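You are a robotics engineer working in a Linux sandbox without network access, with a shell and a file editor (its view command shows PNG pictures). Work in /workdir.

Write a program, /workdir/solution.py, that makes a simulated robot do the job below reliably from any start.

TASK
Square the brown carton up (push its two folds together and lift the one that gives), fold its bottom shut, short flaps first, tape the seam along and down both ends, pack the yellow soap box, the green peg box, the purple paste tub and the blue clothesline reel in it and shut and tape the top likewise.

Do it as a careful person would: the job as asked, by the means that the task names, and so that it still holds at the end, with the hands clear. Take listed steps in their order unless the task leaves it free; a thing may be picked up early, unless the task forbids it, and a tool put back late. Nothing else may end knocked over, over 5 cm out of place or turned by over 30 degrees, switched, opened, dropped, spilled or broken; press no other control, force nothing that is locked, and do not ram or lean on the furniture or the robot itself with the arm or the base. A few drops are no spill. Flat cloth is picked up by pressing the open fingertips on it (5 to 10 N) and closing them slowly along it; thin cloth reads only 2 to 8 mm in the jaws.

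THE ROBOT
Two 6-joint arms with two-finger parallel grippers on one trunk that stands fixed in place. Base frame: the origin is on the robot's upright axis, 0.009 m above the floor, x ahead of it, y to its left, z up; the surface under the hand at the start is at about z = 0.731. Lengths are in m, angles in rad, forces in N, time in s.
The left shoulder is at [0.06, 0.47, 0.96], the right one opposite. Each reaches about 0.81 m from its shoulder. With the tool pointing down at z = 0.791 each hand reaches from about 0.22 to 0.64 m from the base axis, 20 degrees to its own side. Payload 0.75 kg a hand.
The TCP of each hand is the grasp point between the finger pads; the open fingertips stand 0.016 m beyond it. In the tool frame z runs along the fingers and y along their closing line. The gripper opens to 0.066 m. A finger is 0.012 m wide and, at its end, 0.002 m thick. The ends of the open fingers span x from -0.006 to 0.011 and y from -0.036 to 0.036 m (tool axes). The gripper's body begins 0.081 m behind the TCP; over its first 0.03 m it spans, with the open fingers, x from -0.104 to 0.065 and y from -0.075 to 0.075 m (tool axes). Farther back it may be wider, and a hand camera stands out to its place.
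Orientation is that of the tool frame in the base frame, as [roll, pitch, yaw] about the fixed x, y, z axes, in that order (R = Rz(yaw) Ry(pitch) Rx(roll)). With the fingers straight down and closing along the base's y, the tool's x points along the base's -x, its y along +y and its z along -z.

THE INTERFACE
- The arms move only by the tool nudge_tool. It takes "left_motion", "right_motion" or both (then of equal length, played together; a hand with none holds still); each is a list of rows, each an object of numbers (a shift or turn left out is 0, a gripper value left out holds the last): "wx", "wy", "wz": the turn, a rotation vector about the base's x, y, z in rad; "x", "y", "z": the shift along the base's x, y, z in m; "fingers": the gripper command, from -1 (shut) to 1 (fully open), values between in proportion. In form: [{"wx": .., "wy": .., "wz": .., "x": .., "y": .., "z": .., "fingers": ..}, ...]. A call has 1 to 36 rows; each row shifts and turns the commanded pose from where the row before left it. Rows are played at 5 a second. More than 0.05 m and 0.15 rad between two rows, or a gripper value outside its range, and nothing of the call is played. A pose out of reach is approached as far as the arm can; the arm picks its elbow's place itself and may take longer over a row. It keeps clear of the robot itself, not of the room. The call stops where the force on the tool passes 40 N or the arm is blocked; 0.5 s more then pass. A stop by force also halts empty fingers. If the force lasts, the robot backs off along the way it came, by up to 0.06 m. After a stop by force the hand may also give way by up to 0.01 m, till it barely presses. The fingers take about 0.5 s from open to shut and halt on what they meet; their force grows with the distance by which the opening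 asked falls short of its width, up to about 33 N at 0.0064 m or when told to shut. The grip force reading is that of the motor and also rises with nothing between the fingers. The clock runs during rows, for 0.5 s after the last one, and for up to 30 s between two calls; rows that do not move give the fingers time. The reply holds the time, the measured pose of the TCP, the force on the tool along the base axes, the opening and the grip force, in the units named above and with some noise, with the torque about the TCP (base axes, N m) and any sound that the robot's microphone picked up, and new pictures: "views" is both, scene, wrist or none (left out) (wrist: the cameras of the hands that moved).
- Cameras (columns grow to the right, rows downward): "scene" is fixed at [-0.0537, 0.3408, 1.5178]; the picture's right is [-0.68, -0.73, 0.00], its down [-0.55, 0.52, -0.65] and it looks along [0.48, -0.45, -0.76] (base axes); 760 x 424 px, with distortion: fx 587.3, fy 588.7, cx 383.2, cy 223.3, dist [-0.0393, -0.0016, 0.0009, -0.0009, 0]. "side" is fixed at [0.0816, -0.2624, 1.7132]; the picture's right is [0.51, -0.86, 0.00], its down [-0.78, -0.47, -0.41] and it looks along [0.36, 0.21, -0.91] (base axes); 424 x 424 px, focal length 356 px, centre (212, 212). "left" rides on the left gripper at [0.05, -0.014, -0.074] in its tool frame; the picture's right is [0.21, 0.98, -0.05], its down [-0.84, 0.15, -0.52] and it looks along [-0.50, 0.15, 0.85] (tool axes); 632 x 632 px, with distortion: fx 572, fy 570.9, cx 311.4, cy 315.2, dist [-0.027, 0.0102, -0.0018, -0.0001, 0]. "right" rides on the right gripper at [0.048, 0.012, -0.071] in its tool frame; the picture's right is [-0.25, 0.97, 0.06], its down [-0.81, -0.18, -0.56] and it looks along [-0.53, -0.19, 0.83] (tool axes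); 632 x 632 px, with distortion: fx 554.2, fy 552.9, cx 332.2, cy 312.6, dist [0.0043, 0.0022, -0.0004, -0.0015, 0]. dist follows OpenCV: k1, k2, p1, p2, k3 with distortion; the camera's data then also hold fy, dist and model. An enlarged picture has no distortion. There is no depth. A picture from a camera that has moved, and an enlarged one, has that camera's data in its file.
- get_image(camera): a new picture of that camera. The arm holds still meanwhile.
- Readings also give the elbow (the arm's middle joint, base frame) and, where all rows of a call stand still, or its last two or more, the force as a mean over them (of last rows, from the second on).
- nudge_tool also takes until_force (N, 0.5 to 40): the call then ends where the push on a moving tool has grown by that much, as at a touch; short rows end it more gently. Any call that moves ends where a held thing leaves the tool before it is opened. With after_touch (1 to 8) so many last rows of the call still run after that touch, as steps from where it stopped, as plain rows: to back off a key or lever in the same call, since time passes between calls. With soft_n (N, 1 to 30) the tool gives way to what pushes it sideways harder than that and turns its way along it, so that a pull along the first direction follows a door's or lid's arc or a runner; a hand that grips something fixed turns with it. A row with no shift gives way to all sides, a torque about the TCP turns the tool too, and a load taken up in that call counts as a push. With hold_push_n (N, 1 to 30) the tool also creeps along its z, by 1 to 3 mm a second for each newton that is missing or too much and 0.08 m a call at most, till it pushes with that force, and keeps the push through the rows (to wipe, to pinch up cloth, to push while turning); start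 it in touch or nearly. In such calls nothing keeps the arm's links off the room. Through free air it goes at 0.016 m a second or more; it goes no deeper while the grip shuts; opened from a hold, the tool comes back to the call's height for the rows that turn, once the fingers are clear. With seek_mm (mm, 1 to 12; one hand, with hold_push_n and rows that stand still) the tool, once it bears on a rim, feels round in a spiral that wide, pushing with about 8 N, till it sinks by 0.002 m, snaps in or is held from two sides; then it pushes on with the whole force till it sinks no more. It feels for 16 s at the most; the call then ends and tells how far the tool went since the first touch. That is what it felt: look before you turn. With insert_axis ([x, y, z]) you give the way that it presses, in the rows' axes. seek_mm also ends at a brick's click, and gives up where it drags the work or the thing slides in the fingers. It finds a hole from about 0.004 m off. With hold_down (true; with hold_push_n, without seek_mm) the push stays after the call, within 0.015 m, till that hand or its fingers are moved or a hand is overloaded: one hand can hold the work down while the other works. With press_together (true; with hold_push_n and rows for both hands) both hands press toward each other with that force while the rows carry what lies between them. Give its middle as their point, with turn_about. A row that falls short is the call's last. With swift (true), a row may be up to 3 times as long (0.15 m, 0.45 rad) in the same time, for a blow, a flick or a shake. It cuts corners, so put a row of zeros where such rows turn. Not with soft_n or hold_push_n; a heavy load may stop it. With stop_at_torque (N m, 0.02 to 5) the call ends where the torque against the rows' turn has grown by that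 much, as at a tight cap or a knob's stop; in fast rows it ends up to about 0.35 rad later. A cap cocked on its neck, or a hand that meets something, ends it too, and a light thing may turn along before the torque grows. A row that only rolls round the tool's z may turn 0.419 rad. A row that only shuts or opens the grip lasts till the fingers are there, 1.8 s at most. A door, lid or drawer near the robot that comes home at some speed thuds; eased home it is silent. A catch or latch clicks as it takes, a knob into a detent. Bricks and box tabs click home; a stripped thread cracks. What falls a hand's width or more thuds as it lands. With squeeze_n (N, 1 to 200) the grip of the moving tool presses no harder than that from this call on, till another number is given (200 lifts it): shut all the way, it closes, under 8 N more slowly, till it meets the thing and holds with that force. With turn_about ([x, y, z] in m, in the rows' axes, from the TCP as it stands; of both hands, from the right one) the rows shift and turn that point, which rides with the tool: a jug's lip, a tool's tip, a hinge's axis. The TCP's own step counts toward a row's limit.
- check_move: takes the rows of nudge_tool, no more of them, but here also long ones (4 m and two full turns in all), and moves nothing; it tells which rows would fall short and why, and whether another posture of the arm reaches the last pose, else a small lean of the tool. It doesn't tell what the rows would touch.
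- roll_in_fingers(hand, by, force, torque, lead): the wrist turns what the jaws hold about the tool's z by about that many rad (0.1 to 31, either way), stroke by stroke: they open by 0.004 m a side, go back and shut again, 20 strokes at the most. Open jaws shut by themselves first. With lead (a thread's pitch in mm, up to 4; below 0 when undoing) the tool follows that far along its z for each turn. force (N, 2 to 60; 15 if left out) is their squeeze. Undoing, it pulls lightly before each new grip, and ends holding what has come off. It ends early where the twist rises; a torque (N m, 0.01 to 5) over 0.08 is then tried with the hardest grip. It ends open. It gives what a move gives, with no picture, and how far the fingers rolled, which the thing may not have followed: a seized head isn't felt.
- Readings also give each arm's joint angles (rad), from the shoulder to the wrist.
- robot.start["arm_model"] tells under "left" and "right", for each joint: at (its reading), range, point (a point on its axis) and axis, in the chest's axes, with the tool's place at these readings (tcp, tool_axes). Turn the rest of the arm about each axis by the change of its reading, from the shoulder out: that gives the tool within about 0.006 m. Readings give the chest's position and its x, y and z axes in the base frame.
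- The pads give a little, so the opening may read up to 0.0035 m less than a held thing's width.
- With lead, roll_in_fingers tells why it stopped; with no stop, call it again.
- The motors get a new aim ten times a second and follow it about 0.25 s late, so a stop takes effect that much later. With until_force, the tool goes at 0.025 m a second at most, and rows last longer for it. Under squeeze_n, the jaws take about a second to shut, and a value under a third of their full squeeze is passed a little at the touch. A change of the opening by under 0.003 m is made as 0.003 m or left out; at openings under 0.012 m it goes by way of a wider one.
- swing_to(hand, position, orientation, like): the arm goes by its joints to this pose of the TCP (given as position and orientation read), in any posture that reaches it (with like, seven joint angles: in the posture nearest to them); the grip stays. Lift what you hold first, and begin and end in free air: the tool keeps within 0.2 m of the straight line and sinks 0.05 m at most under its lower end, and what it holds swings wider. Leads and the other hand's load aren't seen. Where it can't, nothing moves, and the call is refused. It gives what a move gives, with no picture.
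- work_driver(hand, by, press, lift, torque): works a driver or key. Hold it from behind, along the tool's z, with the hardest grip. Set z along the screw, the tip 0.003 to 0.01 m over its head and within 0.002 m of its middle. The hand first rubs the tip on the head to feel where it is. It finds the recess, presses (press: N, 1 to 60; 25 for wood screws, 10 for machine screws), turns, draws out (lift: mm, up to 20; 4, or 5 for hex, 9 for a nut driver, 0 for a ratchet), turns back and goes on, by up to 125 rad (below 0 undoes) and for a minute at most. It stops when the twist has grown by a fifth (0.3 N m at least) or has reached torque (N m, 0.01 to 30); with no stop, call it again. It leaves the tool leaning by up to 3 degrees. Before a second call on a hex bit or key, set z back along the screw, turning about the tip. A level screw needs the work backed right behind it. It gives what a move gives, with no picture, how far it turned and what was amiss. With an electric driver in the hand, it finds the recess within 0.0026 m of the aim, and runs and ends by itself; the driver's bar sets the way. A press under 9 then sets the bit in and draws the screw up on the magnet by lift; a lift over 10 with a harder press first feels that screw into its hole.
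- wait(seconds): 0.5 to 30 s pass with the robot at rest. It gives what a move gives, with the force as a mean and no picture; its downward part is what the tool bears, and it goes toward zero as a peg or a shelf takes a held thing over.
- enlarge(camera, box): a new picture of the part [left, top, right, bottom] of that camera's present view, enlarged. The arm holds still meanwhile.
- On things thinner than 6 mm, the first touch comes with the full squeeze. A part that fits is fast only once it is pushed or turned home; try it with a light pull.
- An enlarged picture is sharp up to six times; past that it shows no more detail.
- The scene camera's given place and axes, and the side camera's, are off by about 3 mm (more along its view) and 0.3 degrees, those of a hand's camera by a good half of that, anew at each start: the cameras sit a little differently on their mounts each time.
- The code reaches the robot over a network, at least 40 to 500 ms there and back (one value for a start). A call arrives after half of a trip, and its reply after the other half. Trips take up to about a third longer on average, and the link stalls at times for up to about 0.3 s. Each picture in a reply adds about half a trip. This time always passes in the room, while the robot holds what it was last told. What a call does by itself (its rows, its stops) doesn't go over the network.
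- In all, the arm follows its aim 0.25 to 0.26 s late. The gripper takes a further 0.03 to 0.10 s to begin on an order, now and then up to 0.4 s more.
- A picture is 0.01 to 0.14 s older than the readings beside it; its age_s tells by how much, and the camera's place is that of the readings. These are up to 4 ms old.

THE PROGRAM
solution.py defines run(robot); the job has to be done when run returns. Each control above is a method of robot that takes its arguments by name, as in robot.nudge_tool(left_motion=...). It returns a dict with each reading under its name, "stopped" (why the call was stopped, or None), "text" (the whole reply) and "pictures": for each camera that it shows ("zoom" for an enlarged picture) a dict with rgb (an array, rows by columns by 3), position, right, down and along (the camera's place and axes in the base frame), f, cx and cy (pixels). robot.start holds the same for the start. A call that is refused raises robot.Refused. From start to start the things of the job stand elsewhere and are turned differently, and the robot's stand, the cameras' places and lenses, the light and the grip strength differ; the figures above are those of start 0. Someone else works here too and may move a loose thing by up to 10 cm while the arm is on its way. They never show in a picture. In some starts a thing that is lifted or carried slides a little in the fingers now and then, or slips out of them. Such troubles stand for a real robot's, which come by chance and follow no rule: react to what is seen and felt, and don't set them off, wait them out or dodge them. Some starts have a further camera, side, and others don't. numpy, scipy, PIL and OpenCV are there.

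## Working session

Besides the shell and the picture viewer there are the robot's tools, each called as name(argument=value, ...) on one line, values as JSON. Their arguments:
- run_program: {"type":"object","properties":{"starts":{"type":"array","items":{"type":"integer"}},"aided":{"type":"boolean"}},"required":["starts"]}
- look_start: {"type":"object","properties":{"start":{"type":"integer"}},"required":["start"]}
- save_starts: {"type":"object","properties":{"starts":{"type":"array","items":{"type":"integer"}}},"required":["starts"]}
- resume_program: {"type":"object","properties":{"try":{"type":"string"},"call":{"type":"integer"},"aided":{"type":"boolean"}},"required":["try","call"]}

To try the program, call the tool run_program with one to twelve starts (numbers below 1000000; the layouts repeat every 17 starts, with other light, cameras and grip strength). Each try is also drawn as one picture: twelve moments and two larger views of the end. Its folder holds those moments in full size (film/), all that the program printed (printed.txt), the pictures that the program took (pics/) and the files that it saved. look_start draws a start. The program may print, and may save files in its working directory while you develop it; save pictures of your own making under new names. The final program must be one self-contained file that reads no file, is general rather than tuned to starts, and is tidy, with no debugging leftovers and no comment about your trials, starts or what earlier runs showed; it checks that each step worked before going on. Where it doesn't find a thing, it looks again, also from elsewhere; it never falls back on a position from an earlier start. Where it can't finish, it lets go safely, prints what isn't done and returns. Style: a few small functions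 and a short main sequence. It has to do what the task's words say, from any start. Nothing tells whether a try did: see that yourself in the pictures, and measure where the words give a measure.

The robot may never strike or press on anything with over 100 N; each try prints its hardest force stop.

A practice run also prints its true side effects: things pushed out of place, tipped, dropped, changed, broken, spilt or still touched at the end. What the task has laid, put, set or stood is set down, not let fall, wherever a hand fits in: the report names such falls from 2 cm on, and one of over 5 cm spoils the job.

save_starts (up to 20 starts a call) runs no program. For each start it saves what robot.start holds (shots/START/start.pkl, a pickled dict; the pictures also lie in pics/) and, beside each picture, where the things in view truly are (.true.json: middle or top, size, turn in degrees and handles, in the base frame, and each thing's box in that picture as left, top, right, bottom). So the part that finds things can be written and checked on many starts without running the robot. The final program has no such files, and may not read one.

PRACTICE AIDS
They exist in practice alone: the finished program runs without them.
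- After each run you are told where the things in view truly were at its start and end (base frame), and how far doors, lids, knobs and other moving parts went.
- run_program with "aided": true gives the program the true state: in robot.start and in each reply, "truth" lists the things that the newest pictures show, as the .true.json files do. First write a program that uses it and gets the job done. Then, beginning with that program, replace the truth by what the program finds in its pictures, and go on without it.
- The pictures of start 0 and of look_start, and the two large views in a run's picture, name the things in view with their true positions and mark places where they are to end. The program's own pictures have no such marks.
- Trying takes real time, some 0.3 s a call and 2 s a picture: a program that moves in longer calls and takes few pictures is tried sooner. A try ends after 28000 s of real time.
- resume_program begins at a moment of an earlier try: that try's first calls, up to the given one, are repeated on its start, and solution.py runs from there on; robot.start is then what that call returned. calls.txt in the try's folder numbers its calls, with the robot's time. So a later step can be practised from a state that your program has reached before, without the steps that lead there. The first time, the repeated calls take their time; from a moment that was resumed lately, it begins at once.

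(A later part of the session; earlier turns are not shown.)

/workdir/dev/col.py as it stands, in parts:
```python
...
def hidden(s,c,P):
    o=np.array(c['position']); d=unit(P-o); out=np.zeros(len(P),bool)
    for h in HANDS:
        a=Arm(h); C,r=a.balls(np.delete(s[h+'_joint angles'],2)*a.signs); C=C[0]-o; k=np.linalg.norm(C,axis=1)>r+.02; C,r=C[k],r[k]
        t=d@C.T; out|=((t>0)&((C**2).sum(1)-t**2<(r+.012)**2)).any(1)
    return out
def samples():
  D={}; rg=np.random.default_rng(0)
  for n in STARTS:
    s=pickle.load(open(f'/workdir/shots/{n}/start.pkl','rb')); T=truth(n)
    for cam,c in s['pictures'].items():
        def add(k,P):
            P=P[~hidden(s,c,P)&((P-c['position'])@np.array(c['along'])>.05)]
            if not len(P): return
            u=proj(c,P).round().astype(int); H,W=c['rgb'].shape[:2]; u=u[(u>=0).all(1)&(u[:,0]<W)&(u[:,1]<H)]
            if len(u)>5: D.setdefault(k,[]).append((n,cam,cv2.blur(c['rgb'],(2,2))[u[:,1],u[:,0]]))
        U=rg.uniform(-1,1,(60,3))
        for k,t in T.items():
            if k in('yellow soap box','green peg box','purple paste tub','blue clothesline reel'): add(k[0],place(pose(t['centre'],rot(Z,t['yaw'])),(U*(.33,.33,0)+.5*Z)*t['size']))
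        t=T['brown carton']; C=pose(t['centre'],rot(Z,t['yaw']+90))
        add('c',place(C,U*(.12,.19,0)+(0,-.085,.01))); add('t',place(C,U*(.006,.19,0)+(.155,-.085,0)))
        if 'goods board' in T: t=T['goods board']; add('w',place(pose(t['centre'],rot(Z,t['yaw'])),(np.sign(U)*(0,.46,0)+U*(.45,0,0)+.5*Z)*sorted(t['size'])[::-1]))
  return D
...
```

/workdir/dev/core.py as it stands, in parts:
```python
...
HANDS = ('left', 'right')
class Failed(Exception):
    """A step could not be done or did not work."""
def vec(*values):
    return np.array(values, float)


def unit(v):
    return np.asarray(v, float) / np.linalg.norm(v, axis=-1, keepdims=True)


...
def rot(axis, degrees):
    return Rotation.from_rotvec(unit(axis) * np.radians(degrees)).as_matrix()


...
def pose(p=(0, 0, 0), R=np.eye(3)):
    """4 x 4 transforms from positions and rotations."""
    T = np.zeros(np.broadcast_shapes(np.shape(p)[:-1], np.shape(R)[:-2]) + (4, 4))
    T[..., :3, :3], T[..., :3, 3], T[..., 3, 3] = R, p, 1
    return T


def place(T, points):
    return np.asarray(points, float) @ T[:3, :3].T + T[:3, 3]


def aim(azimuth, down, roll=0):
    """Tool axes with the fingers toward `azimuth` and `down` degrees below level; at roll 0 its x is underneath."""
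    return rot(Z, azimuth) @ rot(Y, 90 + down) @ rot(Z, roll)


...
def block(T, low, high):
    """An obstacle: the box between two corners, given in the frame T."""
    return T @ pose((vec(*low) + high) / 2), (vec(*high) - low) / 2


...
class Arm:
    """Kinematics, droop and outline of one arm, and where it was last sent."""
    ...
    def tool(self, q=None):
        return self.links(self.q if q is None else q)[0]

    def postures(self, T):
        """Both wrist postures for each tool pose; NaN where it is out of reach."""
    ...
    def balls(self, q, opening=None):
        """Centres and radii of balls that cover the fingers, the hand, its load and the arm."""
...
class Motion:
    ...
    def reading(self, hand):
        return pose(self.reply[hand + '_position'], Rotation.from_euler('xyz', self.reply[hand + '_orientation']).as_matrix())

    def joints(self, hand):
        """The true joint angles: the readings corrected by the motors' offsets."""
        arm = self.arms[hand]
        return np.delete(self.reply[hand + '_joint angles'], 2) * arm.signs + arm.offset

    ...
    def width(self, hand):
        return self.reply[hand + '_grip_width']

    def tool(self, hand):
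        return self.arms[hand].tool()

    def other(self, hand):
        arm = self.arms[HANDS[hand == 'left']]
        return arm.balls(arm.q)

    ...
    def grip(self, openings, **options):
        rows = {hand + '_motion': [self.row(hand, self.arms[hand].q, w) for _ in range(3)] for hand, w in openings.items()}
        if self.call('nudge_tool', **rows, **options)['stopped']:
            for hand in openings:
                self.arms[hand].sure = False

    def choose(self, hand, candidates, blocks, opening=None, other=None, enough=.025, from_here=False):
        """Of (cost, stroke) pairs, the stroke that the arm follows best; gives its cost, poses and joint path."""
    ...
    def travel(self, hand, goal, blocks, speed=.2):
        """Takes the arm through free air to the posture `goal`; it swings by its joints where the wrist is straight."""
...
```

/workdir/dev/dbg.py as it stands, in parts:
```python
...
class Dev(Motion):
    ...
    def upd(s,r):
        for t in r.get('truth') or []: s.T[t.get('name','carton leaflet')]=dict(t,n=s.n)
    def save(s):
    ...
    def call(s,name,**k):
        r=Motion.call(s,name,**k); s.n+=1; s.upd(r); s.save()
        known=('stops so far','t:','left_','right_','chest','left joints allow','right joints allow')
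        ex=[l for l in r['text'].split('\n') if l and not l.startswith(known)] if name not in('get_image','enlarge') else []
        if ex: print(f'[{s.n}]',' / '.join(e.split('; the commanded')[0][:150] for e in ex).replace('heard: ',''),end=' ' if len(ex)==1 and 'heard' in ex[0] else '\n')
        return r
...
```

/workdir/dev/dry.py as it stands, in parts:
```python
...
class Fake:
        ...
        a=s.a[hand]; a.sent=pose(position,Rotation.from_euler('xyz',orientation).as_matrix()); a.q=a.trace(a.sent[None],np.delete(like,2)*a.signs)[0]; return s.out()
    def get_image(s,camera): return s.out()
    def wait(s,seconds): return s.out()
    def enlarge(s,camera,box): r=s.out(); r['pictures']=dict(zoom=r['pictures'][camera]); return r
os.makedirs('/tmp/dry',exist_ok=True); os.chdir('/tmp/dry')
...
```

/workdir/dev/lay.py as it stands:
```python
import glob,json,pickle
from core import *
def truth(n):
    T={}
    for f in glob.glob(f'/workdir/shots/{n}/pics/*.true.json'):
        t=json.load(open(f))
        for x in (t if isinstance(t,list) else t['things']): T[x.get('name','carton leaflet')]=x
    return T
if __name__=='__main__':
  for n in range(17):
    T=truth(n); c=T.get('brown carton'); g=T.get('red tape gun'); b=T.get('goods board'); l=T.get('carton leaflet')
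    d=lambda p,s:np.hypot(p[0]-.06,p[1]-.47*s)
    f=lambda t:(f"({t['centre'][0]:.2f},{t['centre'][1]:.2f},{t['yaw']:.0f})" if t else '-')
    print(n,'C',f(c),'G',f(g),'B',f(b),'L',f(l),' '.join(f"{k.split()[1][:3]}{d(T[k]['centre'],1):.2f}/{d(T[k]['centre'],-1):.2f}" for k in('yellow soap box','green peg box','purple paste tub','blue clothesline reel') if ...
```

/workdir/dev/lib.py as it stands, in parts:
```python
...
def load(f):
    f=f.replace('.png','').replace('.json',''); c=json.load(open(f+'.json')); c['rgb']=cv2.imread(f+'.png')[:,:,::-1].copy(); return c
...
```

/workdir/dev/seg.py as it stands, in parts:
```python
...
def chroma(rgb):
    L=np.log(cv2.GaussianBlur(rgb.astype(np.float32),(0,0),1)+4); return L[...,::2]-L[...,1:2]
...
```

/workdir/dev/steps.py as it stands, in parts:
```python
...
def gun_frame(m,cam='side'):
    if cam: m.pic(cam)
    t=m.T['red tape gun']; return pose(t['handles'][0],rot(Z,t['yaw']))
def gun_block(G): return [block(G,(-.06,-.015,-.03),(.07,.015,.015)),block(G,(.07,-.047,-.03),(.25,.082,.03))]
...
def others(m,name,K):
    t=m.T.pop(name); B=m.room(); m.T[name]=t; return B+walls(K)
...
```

View /workdir/pics/a.png

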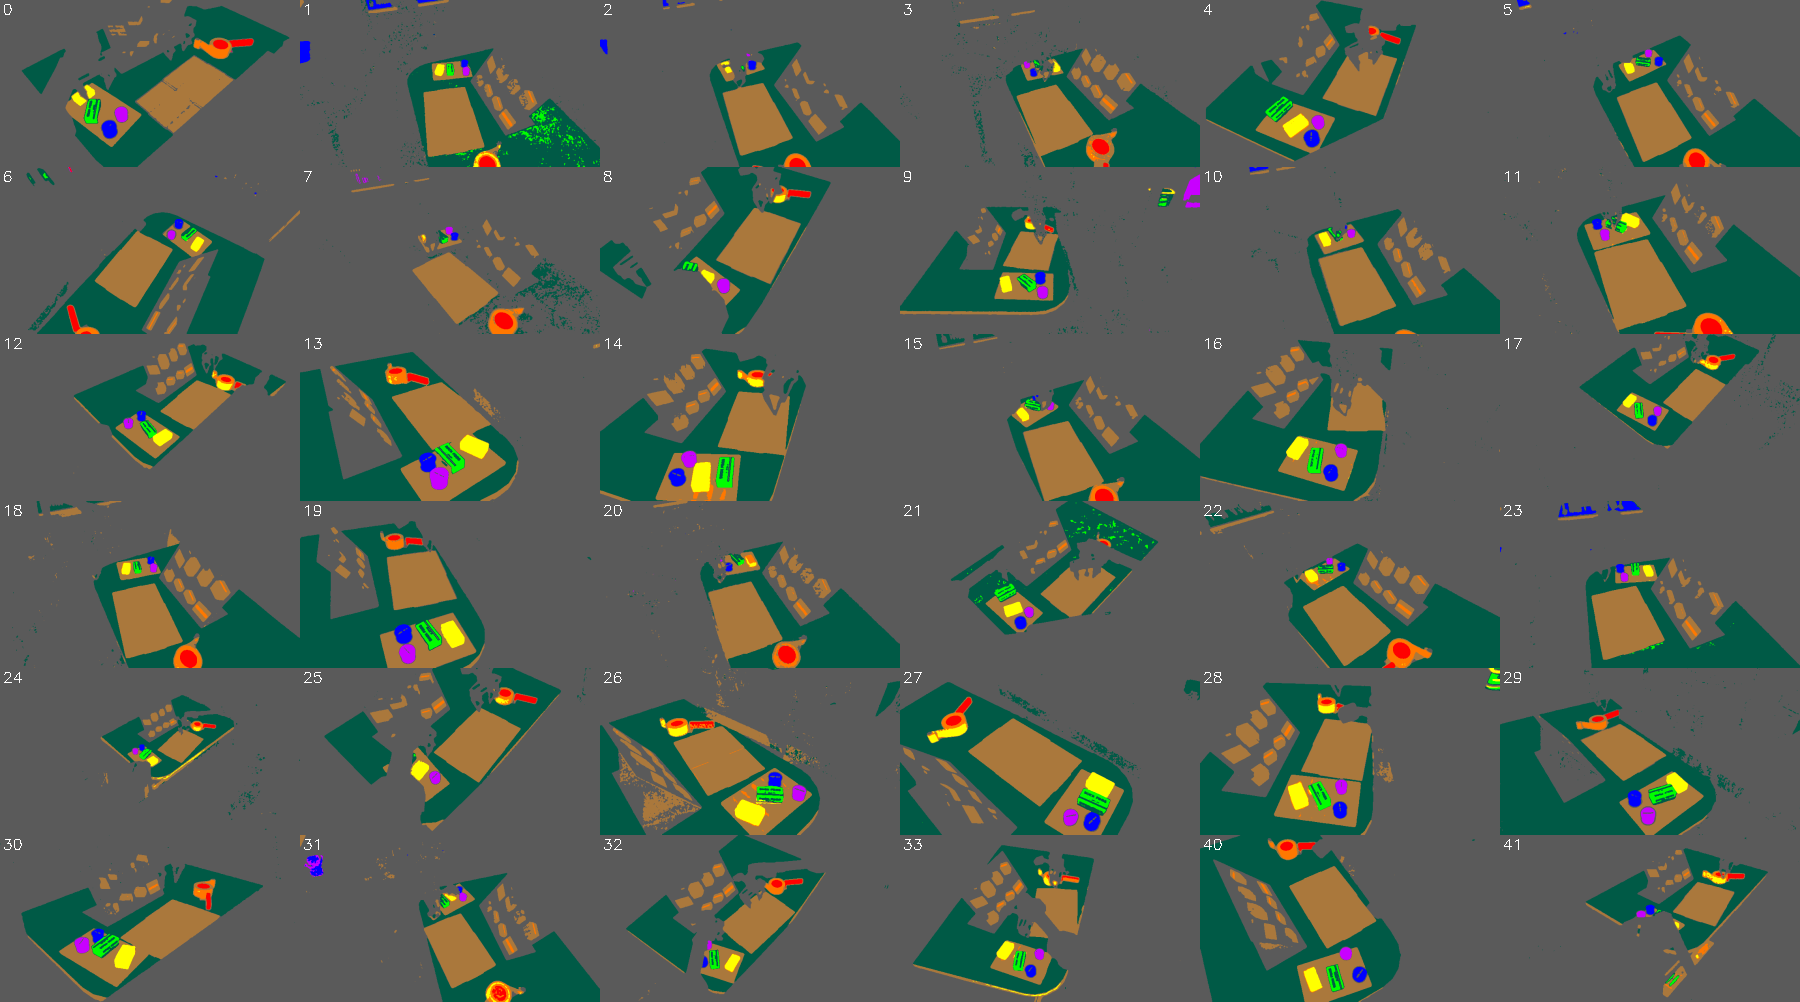

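```bash
cd /workdir/dev && python3 - <<'E'
import pickle,collections
C=collections.Counter()
for n in list(range(34))+[40,41,57]:
    for k,c in pickle.load(open(f'/workdir/shots/{n}/start.pkl','rb'))['pictures'].items(): C[k,c.get('model'),len(c.get('dist',[]))]+=1
print(C)
E
cat > vision.py <<'E'
from core import *

# ---------------------------------------------------------------- seeing

COLOURS = dict(grey=(0, 0), table=(-.25, -.15), brown=(.22, -.36), orange=(.5, -.8), red=(1., .05),
               yellow=(.17, -1.), green=(-.65, -.38), blue=(-.4, .5), purple=(.33, .55))
CHROMAS = np.float32(list(COLOURS.values()))


def twist(values):
    """A small change of pose: a shift and a rotation vector."""
    return pose(values[:3], Rotation.from_rotvec(values[3:6]).as_matrix())


def colour_distances(chroma):
    return np.stack([np.hypot(chroma[..., 0] - red, chroma[..., 1] - blue) for red, blue in CHROMAS])


def sample(image, uv):
    """The image's values at the pixel positions uv; 0 outside it."""
    return ndimage.map_coordinates(image, [uv[..., 1], uv[..., 0]], order=1)


class View:
    """A picture, freed of distortion and colour cast, as the logarithms of red and of blue over green."""

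    def __init__(self, camera, picture):
        self.camera = camera
        self.T = pose(picture['position'], np.transpose([picture[axis] for axis in ('right', 'down', 'along')]))
        self.focal, self.centre = vec(picture['f'], picture.get('fy', picture['f'])), vec(picture['cx'], picture['cy']) - .5
        lens = np.vstack([np.c_[np.diag(self.focal), self.centre], Z])
        self.rgb = cv2.undistort(np.asarray(picture['rgb']), lens, vec(*picture.get('dist', [0] * 5)))
        light = np.log(cv2.GaussianBlur(self.rgb.astype(np.float32), (0, 0), 1) + 4)
        self.chroma = light[..., ::2] - light[..., 1:2]
        for _ in range(4):
            some = self.chroma[::6, ::6]
            nearest = colour_distances(some).argmin(0)
            casts = [np.median(some[nearest == i], 0) - CHROMAS[i] for i in range(3) if np.mean(nearest == i) > .02]
            self.chroma -= np.mean(casts or [0], 0).astype(np.float32)
        self.hidden = np.zeros(light.shape[:2], bool)

    def project(self, points, T=None):
        T = self.T if T is None else T
        local = (points - T[:3, 3]) @ T[:3, :3]
        return local[..., :2] / np.maximum(local[..., 2:], .005) * self.focal + self.centre

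    def hide(self, centres, radii):
        """Marks what is grey near these balls as a part of the robot."""
        local = (centres - self.T[:3, 3]) @ self.T[:3, :3]
        far = np.linalg.norm(local, axis=1)
        rows, columns = np.mgrid[4:self.hidden.shape[0]:8, 4:self.hidden.shape[1]:8]
        rays = unit(np.dstack([(np.dstack([columns, rows]) - self.centre) / self.focal, np.ones(rows.shape)]))
        sines = (radii + np.minimum(.08 * far, .03)) / far
        covered = (rays @ unit(local[sines < .9]).T > np.sqrt(1 - sines[sines < .9] ** 2)).any(2)
        self.hidden |= cv2.resize(covered.astype(np.uint8), self.hidden.shape[::-1]) > 0

    def hulls(self, solids):
        """The area that the convex solids cover, and the corners that bound each, counted through all solids."""
        mask, hulls, first = np.zeros(self.hidden.shape, np.uint8), [], 0
        for solid in solids:
            if ((solid - self.T[:3, 3]) @ self.T[:3, 2]).min() > .02:
                uv = self.project(solid).astype(np.float32)
                hull = cv2.convexHull(uv, returnPoints=False)[:, 0]
                cv2.fillConvexPoly(mask, np.int32(uv[hull] * 8), 1, shift=3)
                hulls.append(first + hull)
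            first += len(solid)
        return mask, hulls

    def evidence(self, colours, rivals=()):
        """For each pixel: 1 if it has one of the colours, -1 if not, 0 on the robot and on rivals of like colour."""
        distances = colour_distances(self.chroma)
        wanted = np.isin(list(COLOURS), colours.split())
        evidence = np.clip((distances[~wanted].min(0) - distances[wanted].min(0)) / .1, -1, 1)
        evidence[self.hidden & (distances.argmin(0) == 0)] = 0
        evidence[(cv2.dilate(self.hulls(rivals)[0], np.ones((7, 7))) > 0) & (evidence > 0)] = 0
        return evidence


class Outline:
    """Points along the outline of convex solids in a view, with their outward normals."""

    def __init__(self, view, solids, spacing=7):
        mask, hulls = view.hulls(solids)
        corners = view.project(np.concatenate(solids))
        ends = np.concatenate([np.c_[hull, np.roll(hull, -1)] for hull in hulls] + [np.zeros((0, 2), int)])
        along = corners[ends[:, 1]] - corners[ends[:, 0]]
        lengths = np.r_[0, np.cumsum(np.linalg.norm(along, axis=1))]
        at = np.interp(np.arange(1, lengths[-1], spacing), lengths, np.arange(len(lengths)))
        self.ends, self.share = ends[at.astype(int)], at[:, None] % 1
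        normals = unit(along[at.astype(int)] @ [[0, -1], [1, 0]])
        uv = view.project(self.points(solids))
        keep = sample(1. - mask, uv + 3 * normals) * sample(1. - mask, uv + 7 * normals) > .9
        self.ends, self.share, self.uv, self.normals = self.ends[keep], self.share[keep], uv[keep], normals[keep]
        self.scale = view.focal[0] / ((self.points(solids) - view.T[:3, 3]) @ view.T[:3, 2])

    def points(self, solids):
        corners = np.concatenate(solids)
        return corners[self.ends[:, 0]] * (1 - self.share) + corners[self.ends[:, 1]] * self.share

    def match(self, evidence, reach):
        """Finds, up to `reach` metres across the outline, where the evidence drops."""
        pixels = np.clip(reach * self.scale[:, None], 3, 90)
        steps = np.arange(-int(pixels.max(initial=0)) - 5, int(pixels.max(initial=0)) + 6)
        across = sample(evidence, self.uv[:, None] + steps[:, None] * self.normals[:, None])
        smooth = ndimage.uniform_filter1d(across, 3)
        drop = np.minimum(smooth[:, 2:-8], -smooth[:, 8:-2]) - .2 * np.abs(across[:, 5:-5])
        drop = np.where(np.abs(steps[5:-5]) <= pixels, drop - .3 * np.abs(steps[5:-5]) / pixels, -1)
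        best = np.arange(len(drop)), drop.argmax(1) + 5
        self.found = drop.max(1) > .25
        self.shift = steps[best[1]] + 2.5 * ndimage.uniform_filter1d(across, 5)[best]
        middle = len(steps) // 2
        self.wrong = ~self.found & ((smooth[:, middle - 4] < -.5) | (smooth[:, middle + 4] > .5))

    def misses(self, uv):
        return (((uv - self.uv) * self.normals).sum(1) - self.shift)[self.found]


class Thing:
    """A thing's pose, the numbers of its form, and its shape: for each set of colours, convex solids."""

    def __init__(self, name, shape, T, form=(), rivals=()):
        self.name, self.shape, self.T, self.form, self.rivals = name, shape, T, vec(*form), rivals

    def layers(self, change=None):
        T, form = (self.T, self.form) if change is None else self.changed(change)
        return {colours: [place(T, solid) for solid in solids] for colours, solids in self.shape(*form).items()}

    def changed(self, change):
        return pose(self.T[:3, 3]) @ twist(change) @ pose(R=self.T[:3, :3]), self.form + change[6:6 + len(self.form)]

    def solids(self):
        return sum(self.layers().values(), [])

    def clues(self, views):
        rivals = [solid for rival in self.rivals for solid in rival.solids()]
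        return [(view, colours, view.evidence(colours, rivals)) for view in views for colours in self.layers()]

    def search(self, views, radius, turns, margin=.012):
        """Shifts and turns the thing on the table to where its outline best parts its colours from the others."""
        steps = np.arange(-radius, radius + 1e-6, margin)
        shifts = np.array([(x, y, 0) for x in steps for y in steps])
        clues, options = self.clues(views), []
        for turn in np.radians(turns):
            layers, score = self.layers(np.r_[0, 0, 0, 0, 0, turn, 0 * self.form]), -.1 * np.linalg.norm(shifts, axis=1)
            for view, colours, evidence in clues:
                line = Outline(view, layers[colours], 4)
                few = slice(None, None, len(line.uv) // 50 + 1)
                points = shifts[:, None] + line.points(layers[colours])[few]
                out = margin * line.normals[few] @ view.T[:3, :2].T
                inner, outer = (sample(evidence, view.project(points + s * out)) for s in (-1, 1))
                score = score + (2 * inner - outer).sum(1) / max(len(out), 25)
            options.append((score.max(), *shifts[score.argmax()], 0, 0, turn))
        self.T = self.changed(np.r_[max(options)[1:], 0 * self.form])[0]

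    def fit(self, views, spread, reach=.02, cameras=None):
        """Fits the outline to the views; gives the share of it that is confirmed.

        `spread` tells how uncertain the shift, the turn and each number of the form are. Any further entries belong to
        the function `cameras`, which puts the views where such numbers say.
        """
        own = 6 + len(self.form)
        spread = np.r_[spread, np.zeros(max(0, own - len(spread)))]
        scales, clues = np.diag(spread)[spread > 0], self.clues(views)
        x = np.zeros(len(scales))

        def arrange(x):
            if cameras:
                cameras((x @ scales)[own:])
            return self.layers(x @ scales)

        def residuals(x):
            layers = arrange(x)
            return np.concatenate([line.misses(view.project(line.points(layers[colours])))
                                   for line, (view, colours, _) in zip(lines, clues)])

        for span in np.r_[np.geomspace(reach, .004, 6), .003, .003]:
            layers = arrange(x)
            lines = [Outline(view, layers[colours]) for view, colours, _ in clues]
            for line, clue in zip(lines, clues):
                line.match(clue[2], span)
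            misses, step = residuals(x), 0 * x
            slopes = np.transpose([(residuals(x + d) - misses) / 1e-4 for d in 1e-4 * np.eye(len(x))])
            tolerance = np.concatenate([np.maximum(span * line.scale[line.found] / 4, 1) for line in lines])
            for easing in (3, 2, 1, 1, 1):
                weighted = slopes.T / 16 / (1 + ((misses + slopes @ step) / (easing * tolerance)) ** 2) ** 2
                step = -np.linalg.solve(weighted @ slopes + np.eye(len(x)), weighted @ misses + x)
            x = x + step
        arrange(x)
        self.T, self.form = self.changed(x @ scales)
        found, wrong = (sum(getattr(line, kind).sum() for line in lines) for kind in ('found', 'wrong'))
        return found / (found + wrong + 5)


# ---------------------------------------------------------------- the things' shapes

def cuboid(low, high):
    return np.array(list(itertools.product(*zip(low, high))), float)


def cylinder(x, y, radius, low, high):
    angles = np.arange(20) * np.pi / 10
    return np.array([(x + radius * np.cos(a), y + radius * np.sin(a), z) for a in angles for z in (low, high)])


def carton_shape(shear, *flaps):
    """The origin is amid the upper opening, y runs along the seam. The flaps' angles go far, left, near, right."""
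    solids = []
    for i, angle in enumerate(flaps[:4]):
        short = i % 2
        middle = rot(Z, 90 * i + shear * (1 - short)) @ vec((.085, .12)[short], 0, -.0505)
        wall = pose(middle, rot(Z, 90 * i + shear * short)) @ pose(.002 * X)
        half, high = ((.12, .0505), (.085, .0465))[short]
        solids.append(place(wall, cuboid((-.002, -half, -high), (.002, half, high))))
        flap = cuboid((-.002, .003 - half, 0), (.002, half - .003, .086))
        solids.append(place(wall @ pose(high * Z, rot(Y, -angle)), flap))
        solids.append(place(wall @ pose(-high * Z, rot(Y, 180 + flaps[4])), flap))
    return {'brown orange': solids}


def gun_shape():
    """The origin is amid the handle, x runs toward the roller, and z is up as the gun lies."""
    handle = np.vstack([cuboid((-.06, -y, -z), (.06, y, z)) for y, z in ((.012, .009), (.007, .0145))])
    roll, roller = cylinder(.125, .025, .055, -.025, .023), cylinder(.2345, -.0335, .0125, -.025, .023)
    return {'red': [handle, cylinder(.125, .025, .034, .022, .023)], 'red orange yellow': [handle, roll, roller]}


def board_shape():
    return {'brown orange yellow green blue purple': [cuboid((-.146, -.083, 0), (.146, .083, .013))]}


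def leaflet_shape():
    return {'grey brown orange': [place(pose(R=rot(Y, 29)), cuboid((0, -.21, 0), (.002, .21, .3)))]}


def box_shape(colour):
    return lambda length, width, height: {colour: [cuboid((-length / 2, -width / 2, 0), (length / 2, width / 2, height))]}


def round_shape(colour):
    return lambda length, width, height: {colour: [cylinder(0, 0, width / 2, 0, height)]}
E
cat > vis.py <<'E'
from vision import *
def overlay(view,things,crop=True,size=420,tag=''):
    im=view.rgb.copy(); pts=[]
    for t in things:
        for (v,colours,ev) in t.clues([view]):
            l=Outline(view,t.layers()[colours],5); l.match(ev,.003)
            pts+=[(u,(0,255,255) if f else (255,0,0) if w else (255,255,0)) for u,f,w in zip(l.uv,l.found,l.wrong)]
    H,W=im.shape[:2]; c,w=vec(W,H)/2,max(W,H)
    if crop and len(pts)>3: U=np.array([p[0] for p in pts]); c=(U.min(0)+U.max(0))/2; w=min(w,np.ptp(U,axis=0).max()*1.25+10)
    s=size/w; im=cv2.warpAffine(im,np.float32([[s,0,size/2-s*c[0]],[0,s,size/2-s*c[1]]]),(size,size))
    for u,col in pts: cv2.circle(im,tuple(np.int32(((u-c)*s+size/2)*8)),6,col,-1,cv2.LINE_AA,3)
    cv2.putText(im,tag,(2,14),0,.5,(255,255,255)); return im
def sheet(tiles,cols,f='/workdir/pics/a.png'):
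    tiles=tiles+[0*tiles[0]]*(-len(tiles)%cols); cv2.imwrite(f,np.vstack([np.hstack(tiles[i:i+cols]) for i in range(0,len(tiles),cols)])[:,:,::-1])
E
cat > t1.py <<'E'
from vis import *
from lay import *
import time
tiles=[]
for n in list(range(34))+[40,41,57]:
    s=pickle.load(open(f'/workdir/shots/{n}/start.pkl','rb')); T=truth(n); t0=time.time(); V=[]
    for k in('scene',):
        v=View(k,s['pictures'][k]); V.append(v)
        for h in HANDS: a=Arm(h); c,r=a.balls(np.delete(s[h+'_joint angles'],2)*a.signs); v.hide(c[0],r)
    c=Thing('carton',carton_shape,pose((.35,-.2,.747),rot(Y,-90)),(-88,0,0,0,0,0))
    c.search(V,.25,range(-48,49,8),.015); t1=time.time(); q=c.fit(V,(.02,.02,.008,0,0,.1))
    t=T['brown carton']; e=place(c.T,(0,.085,-.0505))-.005*Z-t['centre']; dy=np.degrees(np.arctan2(-c.T[0,1],c.T[1,1]))-t['yaw']-90
    print(n,(e*1e3).round(),round(dy,1),round(q,2),end=' | ')
    tiles.append(overlay(V[0],[c],size=300,tag=str(n)))
print(t1-t0,time.time()-t1); sheet([tiles[i] for i in (0,4,13,14,16,21,30,33)],4)
E
python3 t1.py
```

```text
Counter({('scene', 'radial', 5): 37, ('right', 'radial', 5): 37, ('left', 'radial', 5): 37, ('side', None, 0): 37})
0 [46.  0. 10.] -2.8 0.65 | 1 [ 3. -5.  1.] -0.2 0.97 | 2 [ 1.  2. -3.] -0.1 0.96 | 3 [ 0. -4.  5.] -0.5 0.9 | 4 [-3. -1.  2.] -0.2 0.96 | 5 [ 1. -1.  2.] 0.0 0.97 | 6 [5. 1. 4.] -0.2 0.96 | 7 [ 9. -2. -2.] -0.7 0.97 | 8 [-2.  6.  2.] -0.4 0.97 | 9 [-3.  1.  1.] 0.2 0.93 | 10 [-2. -8.  1.] 0.4 0.97 | 11 [-4. -2.  2.] 0.5 0.97 | 12 [41. 22.  5.] -3.2 0.62 | 13 [-5. -5.  2.] 0.1 0.89 | 14 [-8.  1. -5.] -0.9 0.96 | 15 [-0.  3.  2.] 0.2 0.91 | 16 [-1. -6. -1.] 1.1 0.92 | 17 [29.  7. 11.] -2.4 0.66 | 18 [ 3. -1.  3.] -0.4 0.97 | 19 [-3. -4. -1.] -0.2 0.96 | 20 [-5. -8.  4.] -0.1 0.97 | 21 [ 7. -1.  4.] -0.3 0.9 |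 22 [ 5. -6.  3.] -0.4 0.97 | 23 [-3. -2.  2.] 0.1 0.97 | 24 [ 8. -3. -8.] -0.3 0.94 | 25 [ 1.  3. -0.] -0.6 0.96 | 26 [-2.  2.  6.] 0.8 0.95 | 27 [1. 1. 7.] 1.0 0.97 | 28 [-1.  1.  0.] 0.5 0.95 | 29 [1. 5. 7.] 0.4 0.91 | 30 [ 8. -2. -5.] -0.0 0.68 | 31 [-0. -2. -5.] -0.6 0.97 | 32 [-1.  4.  3.] -0.3 0.95 | 33 [-2.  5.  4.] 0.0 0.9 | 40 [9. 4. 3.] -0.1 0.97 | 41 [ -3. -12.  -7.] -0.8 0.95 | 57 [ 1. -1.  0.] -0.5 0.97 | 0.10758614540100098 0.06368660926818848
```

```bash
cd /workdir/dev && python3 - <<'E'
s=open('vision.py').read()
a=s.index('    def hide(self'); b=s.index('    def hulls(')
s=s[:a]+'''    def hide(self, arms):
        """Marks where the arms' balls and the robot's shelf lie in the picture."""
        rows, columns = np.mgrid[4:self.hidden.shape[0]:8, 4:self.hidden.shape[1]:8]
        rays = np.dstack([(np.dstack([columns, rows]) - self.centre) / self.focal, np.ones(rows.shape)]) @ self.T[:3, :3].T
        x, _, z = self.T[:3, 3] - SHELF_EDGE - .008
        covered = [rays @ (-z, 0, x) > 0] + [covers(balls, self.T[:3, 3], rays) for balls in arms]
        self.hidden = cv2.resize(np.uint8(np.any(covered[int(x > 0):], 0)), self.hidden.shape[::-1]) > 0

'''+s[b:]
s=s.replace('''class View:''','''def covers(balls, eye, rays):
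    """Which rays from the eye pass through one of the balls, or close by."""
    centres, radii = balls[0][0] - eye, balls[1]
    far = np.linalg.norm(centres, axis=1)
    sines = (radii + np.minimum(.08 * far, .03)) / far
    return (unit(rays) @ unit(centres[sines < .9]).T > np.sqrt(1 - sines[sines < .9] ** 2)).any(-1)


class View:''')
s=s.replace("CHROMAS = np","SHELF_EDGE = vec(.178, 0, .835)\nCHROMAS = np")
s=s.replace("[place(pose(R=rot(Y, 29)), cuboid((0, -.21, 0), (.002, .21, .3)))]","[np.array([(x, y, z) for x, z in ((0, 0), (.145, .265), (.193, 0)) for y in (-.21, .21)])]")
s+='''

GOODS = {'soap box': (box_shape('yellow'), (.09, .05, .034)), 'peg box': (box_shape('green'), (.1, .052, .038)),
         'clothesline reel': (round_shape('blue'), (.054, .054, .037)), 'paste tub': (round_shape('purple'), (.05, .05, .038))}
ON_TABLE = (.02, .02, 0, 0, 0, .1)


class Bench(Motion):
    """The robot with its cameras and with what it knows of the things on the table."""

    def __init__(self, robot):
        super().__init__(robot)
        self.first = {camera: View(camera, picture) for camera, picture in robot.start['pictures'].items()}
        self.fixed = [camera for camera in self.first if camera not in HANDS]
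        self.mounts = {hand: np.linalg.inv(self.reading(hand)) @ self.first[hand].T for hand in HANDS}
        self.errors = {camera: np.zeros(6) for camera in self.first}
        self.things = {}
        for view in self.first.values():
            self.register(view)

    def register(self, view):
        view.given = self.joints(view.camera) - self.arms[view.camera].offset if view.camera in HANDS else view.T
        self.locate(view)
        view.hide([arm.balls(self.joints(hand), self.width(hand)) for hand, arm in self.arms.items()])
        return view

    def locate(self, view):
        """Puts a view's camera where it truly was, as far as the robot's errors are known."""
        error = twist(self.errors[view.camera])
        if view.camera in HANDS:
            arm = self.arms[view.camera]
            view.T = arm.tool(view.given + arm.offset) @ self.mounts[view.camera] @ error
        else:
            view.T = pose(view.given[:3, 3]) @ error @ pose(R=view.given[:3, :3])

    def view(self, camera, thing=None):
        """A new picture; that of a fixed camera is enlarged round the thing."""
        if thing and camera in self.fixed:
            uv = self.first[camera].project(np.concatenate(thing.solids()))
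            box = np.clip([uv.min(0) - 20, uv.max(0) + 20], 0, self.first[camera].hidden.shape[::-1]).astype(int)
            if np.ptp(box, axis=0).min() > 30:
                picture = self.call('enlarge', camera=camera, box=box.ravel().tolist())['pictures']['zoom']
                return self.register(View(camera, picture))
        return self.register(View(camera, self.call('get_image', camera=camera)['pictures'][camera]))

    def room(self, *but):
        """The obstacles: the table, the robot's shelf and all things but the named ones."""
        blocks = [block(np.eye(4), (0, -1.2, .5), (1.5, 1.2, self.table)), block(pose(SHELF_EDGE), (-.5, -.62, -.3), (0, .62, 0))]
        for name, thing in self.things.items():
            if name == 'leaflet':
                blocks.append(block(thing.T @ pose(R=rot(Y, 28.7)), (0, -.21, 0), (.03, .21, .3)))
            elif name not in but:
                solids = list(thing.shape(*thing.form).values())[-1]
                blocks += [block(thing.T, s.min(0), s.max(0)) for s in (solids if name == 'gun' else [np.vstack(solids)])]
        return blocks

    def go(self, hand, candidates, but=(), opening=None, enough=.003, other=None):
        """Takes a hand to the start of the best stroke, which may touch the things named in `but`; gives the stroke."""
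        _, stroke, path = self.choose(hand, candidates, self.room(*but), opening, other, enough)
        if path is None:
            raise Failed(f'the {hand} hand cannot reach its work')
        if opening not in (None, self.arms[hand].opening):
            self.grip({hand: opening})
        self.travel(hand, path[0], self.room())
        return stroke

    def watch(self, hand, thing, turn=0, roll=0, down=50, distance=.4):
        """Takes a hand to where its camera sees the thing and where it hides little of it from the fixed cameras."""
        arm, corners, candidates = self.arms[hand], np.concatenate(thing.solids()), []
        x, y, _ = corners.mean(0) - arm.shoulder
        for more_turn, more_down, nearer in itertools.product((0, -20, 20, -40, 40), (0, -15, 15), (0, .08, -.08)):
            R = aim(np.degrees(np.arctan2(y, x)) + turn + more_turn, down + more_down, roll + 90)
            T = pose(corners.mean(0), R) @ pose((nearer - distance) * Z, rot(X, -8)) @ np.linalg.inv(self.mounts[hand])
            q = arm.postures(T)[0]
            if not np.isnan(q).any():
                eyes = [self.first[camera].T[:3, 3] for camera in self.fixed]
                hidden = np.mean([covers(arm.balls(q), eye, corners - eye) for eye in eyes])
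                candidates.append((abs(more_turn) / 40 + abs(more_down) / 40 + abs(nearer) * 5 + 4 * hidden, [T]))
        self.go(hand, candidates, (), .066, .04, self.other(hand))

    def calibrate(self, views):
        """Finds the joints' offsets and the cameras' true places from views of the flat carton."""
        def cameras(values):
            values = values.reshape(-1, 6)
            self.errors = dict(zip(self.errors, values[2:]))
            for arm, offset in zip(self.arms.values(), values):
                arm.q, arm.offset = arm.q + offset - arm.offset, offset
            for view in [*views, *self.first.values()]:
                self.locate(view)

        spread = [(.01, .01, .006, 0, 0, .03) + (0,) * 6] + 2 * [(.01, .01, .01, .025, .025, .025)]
        spread += [np.repeat((.0017, .003) if camera in HANDS else (.004, .005), 3) for camera in self.errors]
        return self.things['carton'].fit(views, np.concatenate(spread), .06, cameras)

    def discover(self, thing, views, radius, turns, margin=.012):
        thing.search(views, radius, turns, margin)
        self.things[thing.name] = thing
        return thing.fit(views, ON_TABLE)
'''
open('vision.py','w').write(s)
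E
cat > log.py <<'E'
"""debug wrapper round Bench"""
import pickle,os,glob,copy
from vis import *
np.set_printoptions(precision=3,suppress=True,linewidth=220)
NAMES={'soap box':'yellow soap box','peg box':'green peg box','paste tub':'purple paste tub','clothesline reel':'blue clothesline reel','gun':'red tape gun','board':'goods board','leaflet':'carton leaflet'}
def yaw(T): return np.degrees(np.arctan2(-T[0,1],T[1,1]))
def mm(v): return '('+' '.join(f'{x*1e3:.0f}' for x in v)+')'
class Log(Bench):
    def __init__(s,robot):
        s.n=0; s.T={}; s.tiles=[]; s.upd(robot.start); Bench.__init__(s,robot)
    def upd(s,r):
        for t in r.get('truth') or []: s.T[t.get('name','carton leaflet')]=dict(t,n=s.n)
    def call(s,name,**k):
        r=Bench.call(s,name,**k); s.n+=1; s.upd(r)
        known=('stops so far','t:','left_','right_','chest','left joints allow','right joints allow')
        ex=[l for l in r['text'].split('\n') if l and not l.startswith(known)] if name not in('get_image','enlarge') else []
        if ex: print(f'[{s.n}]',' / '.join(e.split('; the commanded')[0][:150] for e in ex).replace('heard: ',''),end=' ' if len(ex)==1 and 'heard' in ex[0] else '\n')
        return r
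    def err(s,name):
        th=s.things[name]; t=s.T.get(NAMES.get(name,'brown carton'))
        if not t: return '?'
        if name=='carton': p=place(th.T,rot(Z,th.form[0])@vec(-.085,0,-.0505)-.002*X); return mm(p-t['centre'])+f" {(yaw(th.T)-t['yaw'])%180-90:.1f}"
        if name=='gun': return mm(th.T[:3,3]-t['handles'][0])+f" {yaw(th.T)-t['yaw']:.1f}"
        c=np.vstack(sum(th.shape(*th.form).values(),[])); p=place(th.T,(c.min(0)+c.max(0))/2)
        return mm(p-t['centre'])+f" {(yaw(th.T)-t['yaw']+45)%90-45:.0f} "+(mm(np.ptp(c,axis=0)-t['size']) if len(th.form) else '')
E
cat > ../solution.py <<'E'
import sys; sys.path.insert(0,'/workdir/dev')
from log import *
def run(robot):
    b=Log(robot); V=[b.first[c] for c in b.fixed]
    carton=Thing('carton',carton_shape,pose((.35,-.2,.747),rot(Y,-90)),(-88,0,0,0,0,0))
    q=b.discover(carton,V,.25,range(-48,49,8),.015); C=carton.T@pose((-.007,0,-.0505),rot(Y,90)); b.table=C[2,3]
    board=Thing('board',board_shape,C@pose((.05,.33,0)),rivals=[carton]); q1=b.discover(board,V,.15,range(-30,31,10)); carton.rivals=[board]
    q2=b.discover(Thing('leaflet',leaflet_shape,C@pose((.22,0,0)),rivals=[carton,board]),V,.12,range(-24,25,6))
    views=[]; b.watch('right',carton)
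    for h in HANDS:
        for turn,roll,down in ((35,90,55),(0,160,45),(-35,-90,55),(0,0,75),(0,0,45)): b.watch(h,carton,turn,roll,down); views.append(b.view(h))
    views+=[b.view(c,carton) for c in b.fixed]
    full=[b.view(c) for c in b.fixed]; zb=[b.view(c,board) for c in b.fixed]
    gun=Thing('gun',gun_shape,C@pose((-.03,-.32,.029))); b.watch('right',gun,down=65); b.watch('left',board,down=65,distance=.3); w=[b.view(h) for h in HANDS]
    r=b.robot; b.robot=None; pickle.dump((b,views,full,zb,w),open('cal.pkl','wb')); b.robot=r
    q=b.calibrate(views); print(round(q,2),b.err('carton'),*[np.degrees(a.offset).round(1) for a in b.arms.values()])
E
cd ..; sed -i 's/def enlarge(s,camera,box): r=s.out(); /def enlarge(s,camera,box): r=s.out(); /' dev/dry.py; time python3 dev/dry.py 0 2>&1 | tail; time python3 dev/dry.py 12 2>&1 | tail -3
```

```text
    ~~~~~~~~~~~~~~~~~~~~~~~~~~~~~~~~~~~~~~~~~~~~~^^^^^^^^^^^^^^^^^^^^^^^^^^^^^^^^^^^^^^^^^^^^^
  File "/workdir/solution.py", line 11, in run
    for turn,roll,down in ((35,90,55),(0,160,45),(-35,-90,55),(0,0,75),(0,0,45)): b.watch(h,carton,turn,roll,down); views.append(b.view(h))
                                                                                  ~~~~~~~^^^^^^^^^^^^^^^^^^^^^^^^^
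  File "/workdir/dev/vision.py", line 326, in watch
    self.go(hand, candidates, (), .066, .04, self.other(hand))
    ~~~~~~~^^^^^^^^^^^^^^^^^^^^^^^^^^^^^^^^^^^^^^^^^^^^^^^^^^^
  File "/workdir/dev/vision.py", line 308, in go
    raise Failed(f'the {hand} hand cannot reach its work')
core.Failed: the left hand cannot reach its work
  File "/workdir/dev/vision.py", line 308, in go
    raise Failed(f'the {hand} hand cannot reach its work')
core.Failed: the left hand cannot reach its work
real	0m1.012s
user	0m1.132s
sys	0m0.101s

real	0m0.976s
user	0m1.093s
sys	0m0.102s
```

```bash
cd /workdir && sed -i 's/(0, -15, 15), (0, .08, -.08))/(0, -15, 15, -30), (0, .08, -.08))/' dev/vision.py && sed -i 's/(0,0,75)/(0,-30,65)/' solution.py && for i in $(seq 0 16); do python3 dev/dry.py $i 2>&1 | tail -1 | cut -c1-60; done
```

```text
0.13 (-7 -2 12) -0.4 [ 0.1  0.7  0.5 -0.4 -0.7 -0.5] [-0.3 -
0.15 (-8 5 -8) 7.3 [-0.1  0.1  0.  -0.2 -0.8  0.1] [-1.   0.
0.15 (0 6 -3) 2.0 [-0.2  0.6  0.3  3.3 -1.6  0.4] [-0.2  0.1
0.2 (10 2 -1) 0.1 [-2.3 -0.7 -0.4 -3.   0.1  0.3] [-0.1  0.1
0.14 (23 -23 -1) 4.7 [-0.4 -0.6 -1.1 -1.1  2.3  0.9] [ 1.5 -
0.18 (-1 -12 -3) 5.6 [ 0.   0.2  0.5 -0.4 -0.3  0.6] [-0.4  
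0.19 (-1 2 2) 0.4 [-0.1 -0.5 -0.4  0.9 -4.1  1.7] [-0.1  0.3
0.14 (20 11 -7) -4.7 [ 0.8 -0.3  0.1 -1.2 -1.9 -0.5] [-0.9  
0.18 (-9 -10 3) -3.4 [-0.7  0.6  0.8 -3.3 -2.  -0. ] [-0.5 -
0.1 (1 4 5) 1.0 [-0.1  0.4  0.5  0.4  0.9  0.4] [-0.2 -0.1 -
0.15 (-14 -8 4) -1.4 [ 0.2  0.  -0.1  0.1 -0.1  0.1] [-0.2  
0.11 (2 -21 3) -4.1 [ 1.7 -0.2  0.2 -2.5  1.8  0.4] [ 0.2  0
0.09 (1 21 5) 1.5 [0. 0. 0. 0. 0. 0.] [ 0.1 -0.1 -0.2 -1.1 -
0.23 (-1 16 10) 2.2 [-0.2 -0.8 -0.9  2.5 -2.7  2.9] [-0.2  0
0.16 (-8 8 -8) -0.9 [ 0.6 -0.8 -0.7  2.4  0.  -0.4] [ 0.   0
0.12 (-5 18 -7) 0.4 [-0.3 -0.7 -0.9 -0.9 -1.1 -0.2] [-0.5 -0
0.15 (4 -26 8) 3.2 [-1.1  0.  -0.   1.9 -3.3  2.3] [ 0.1  0.
```

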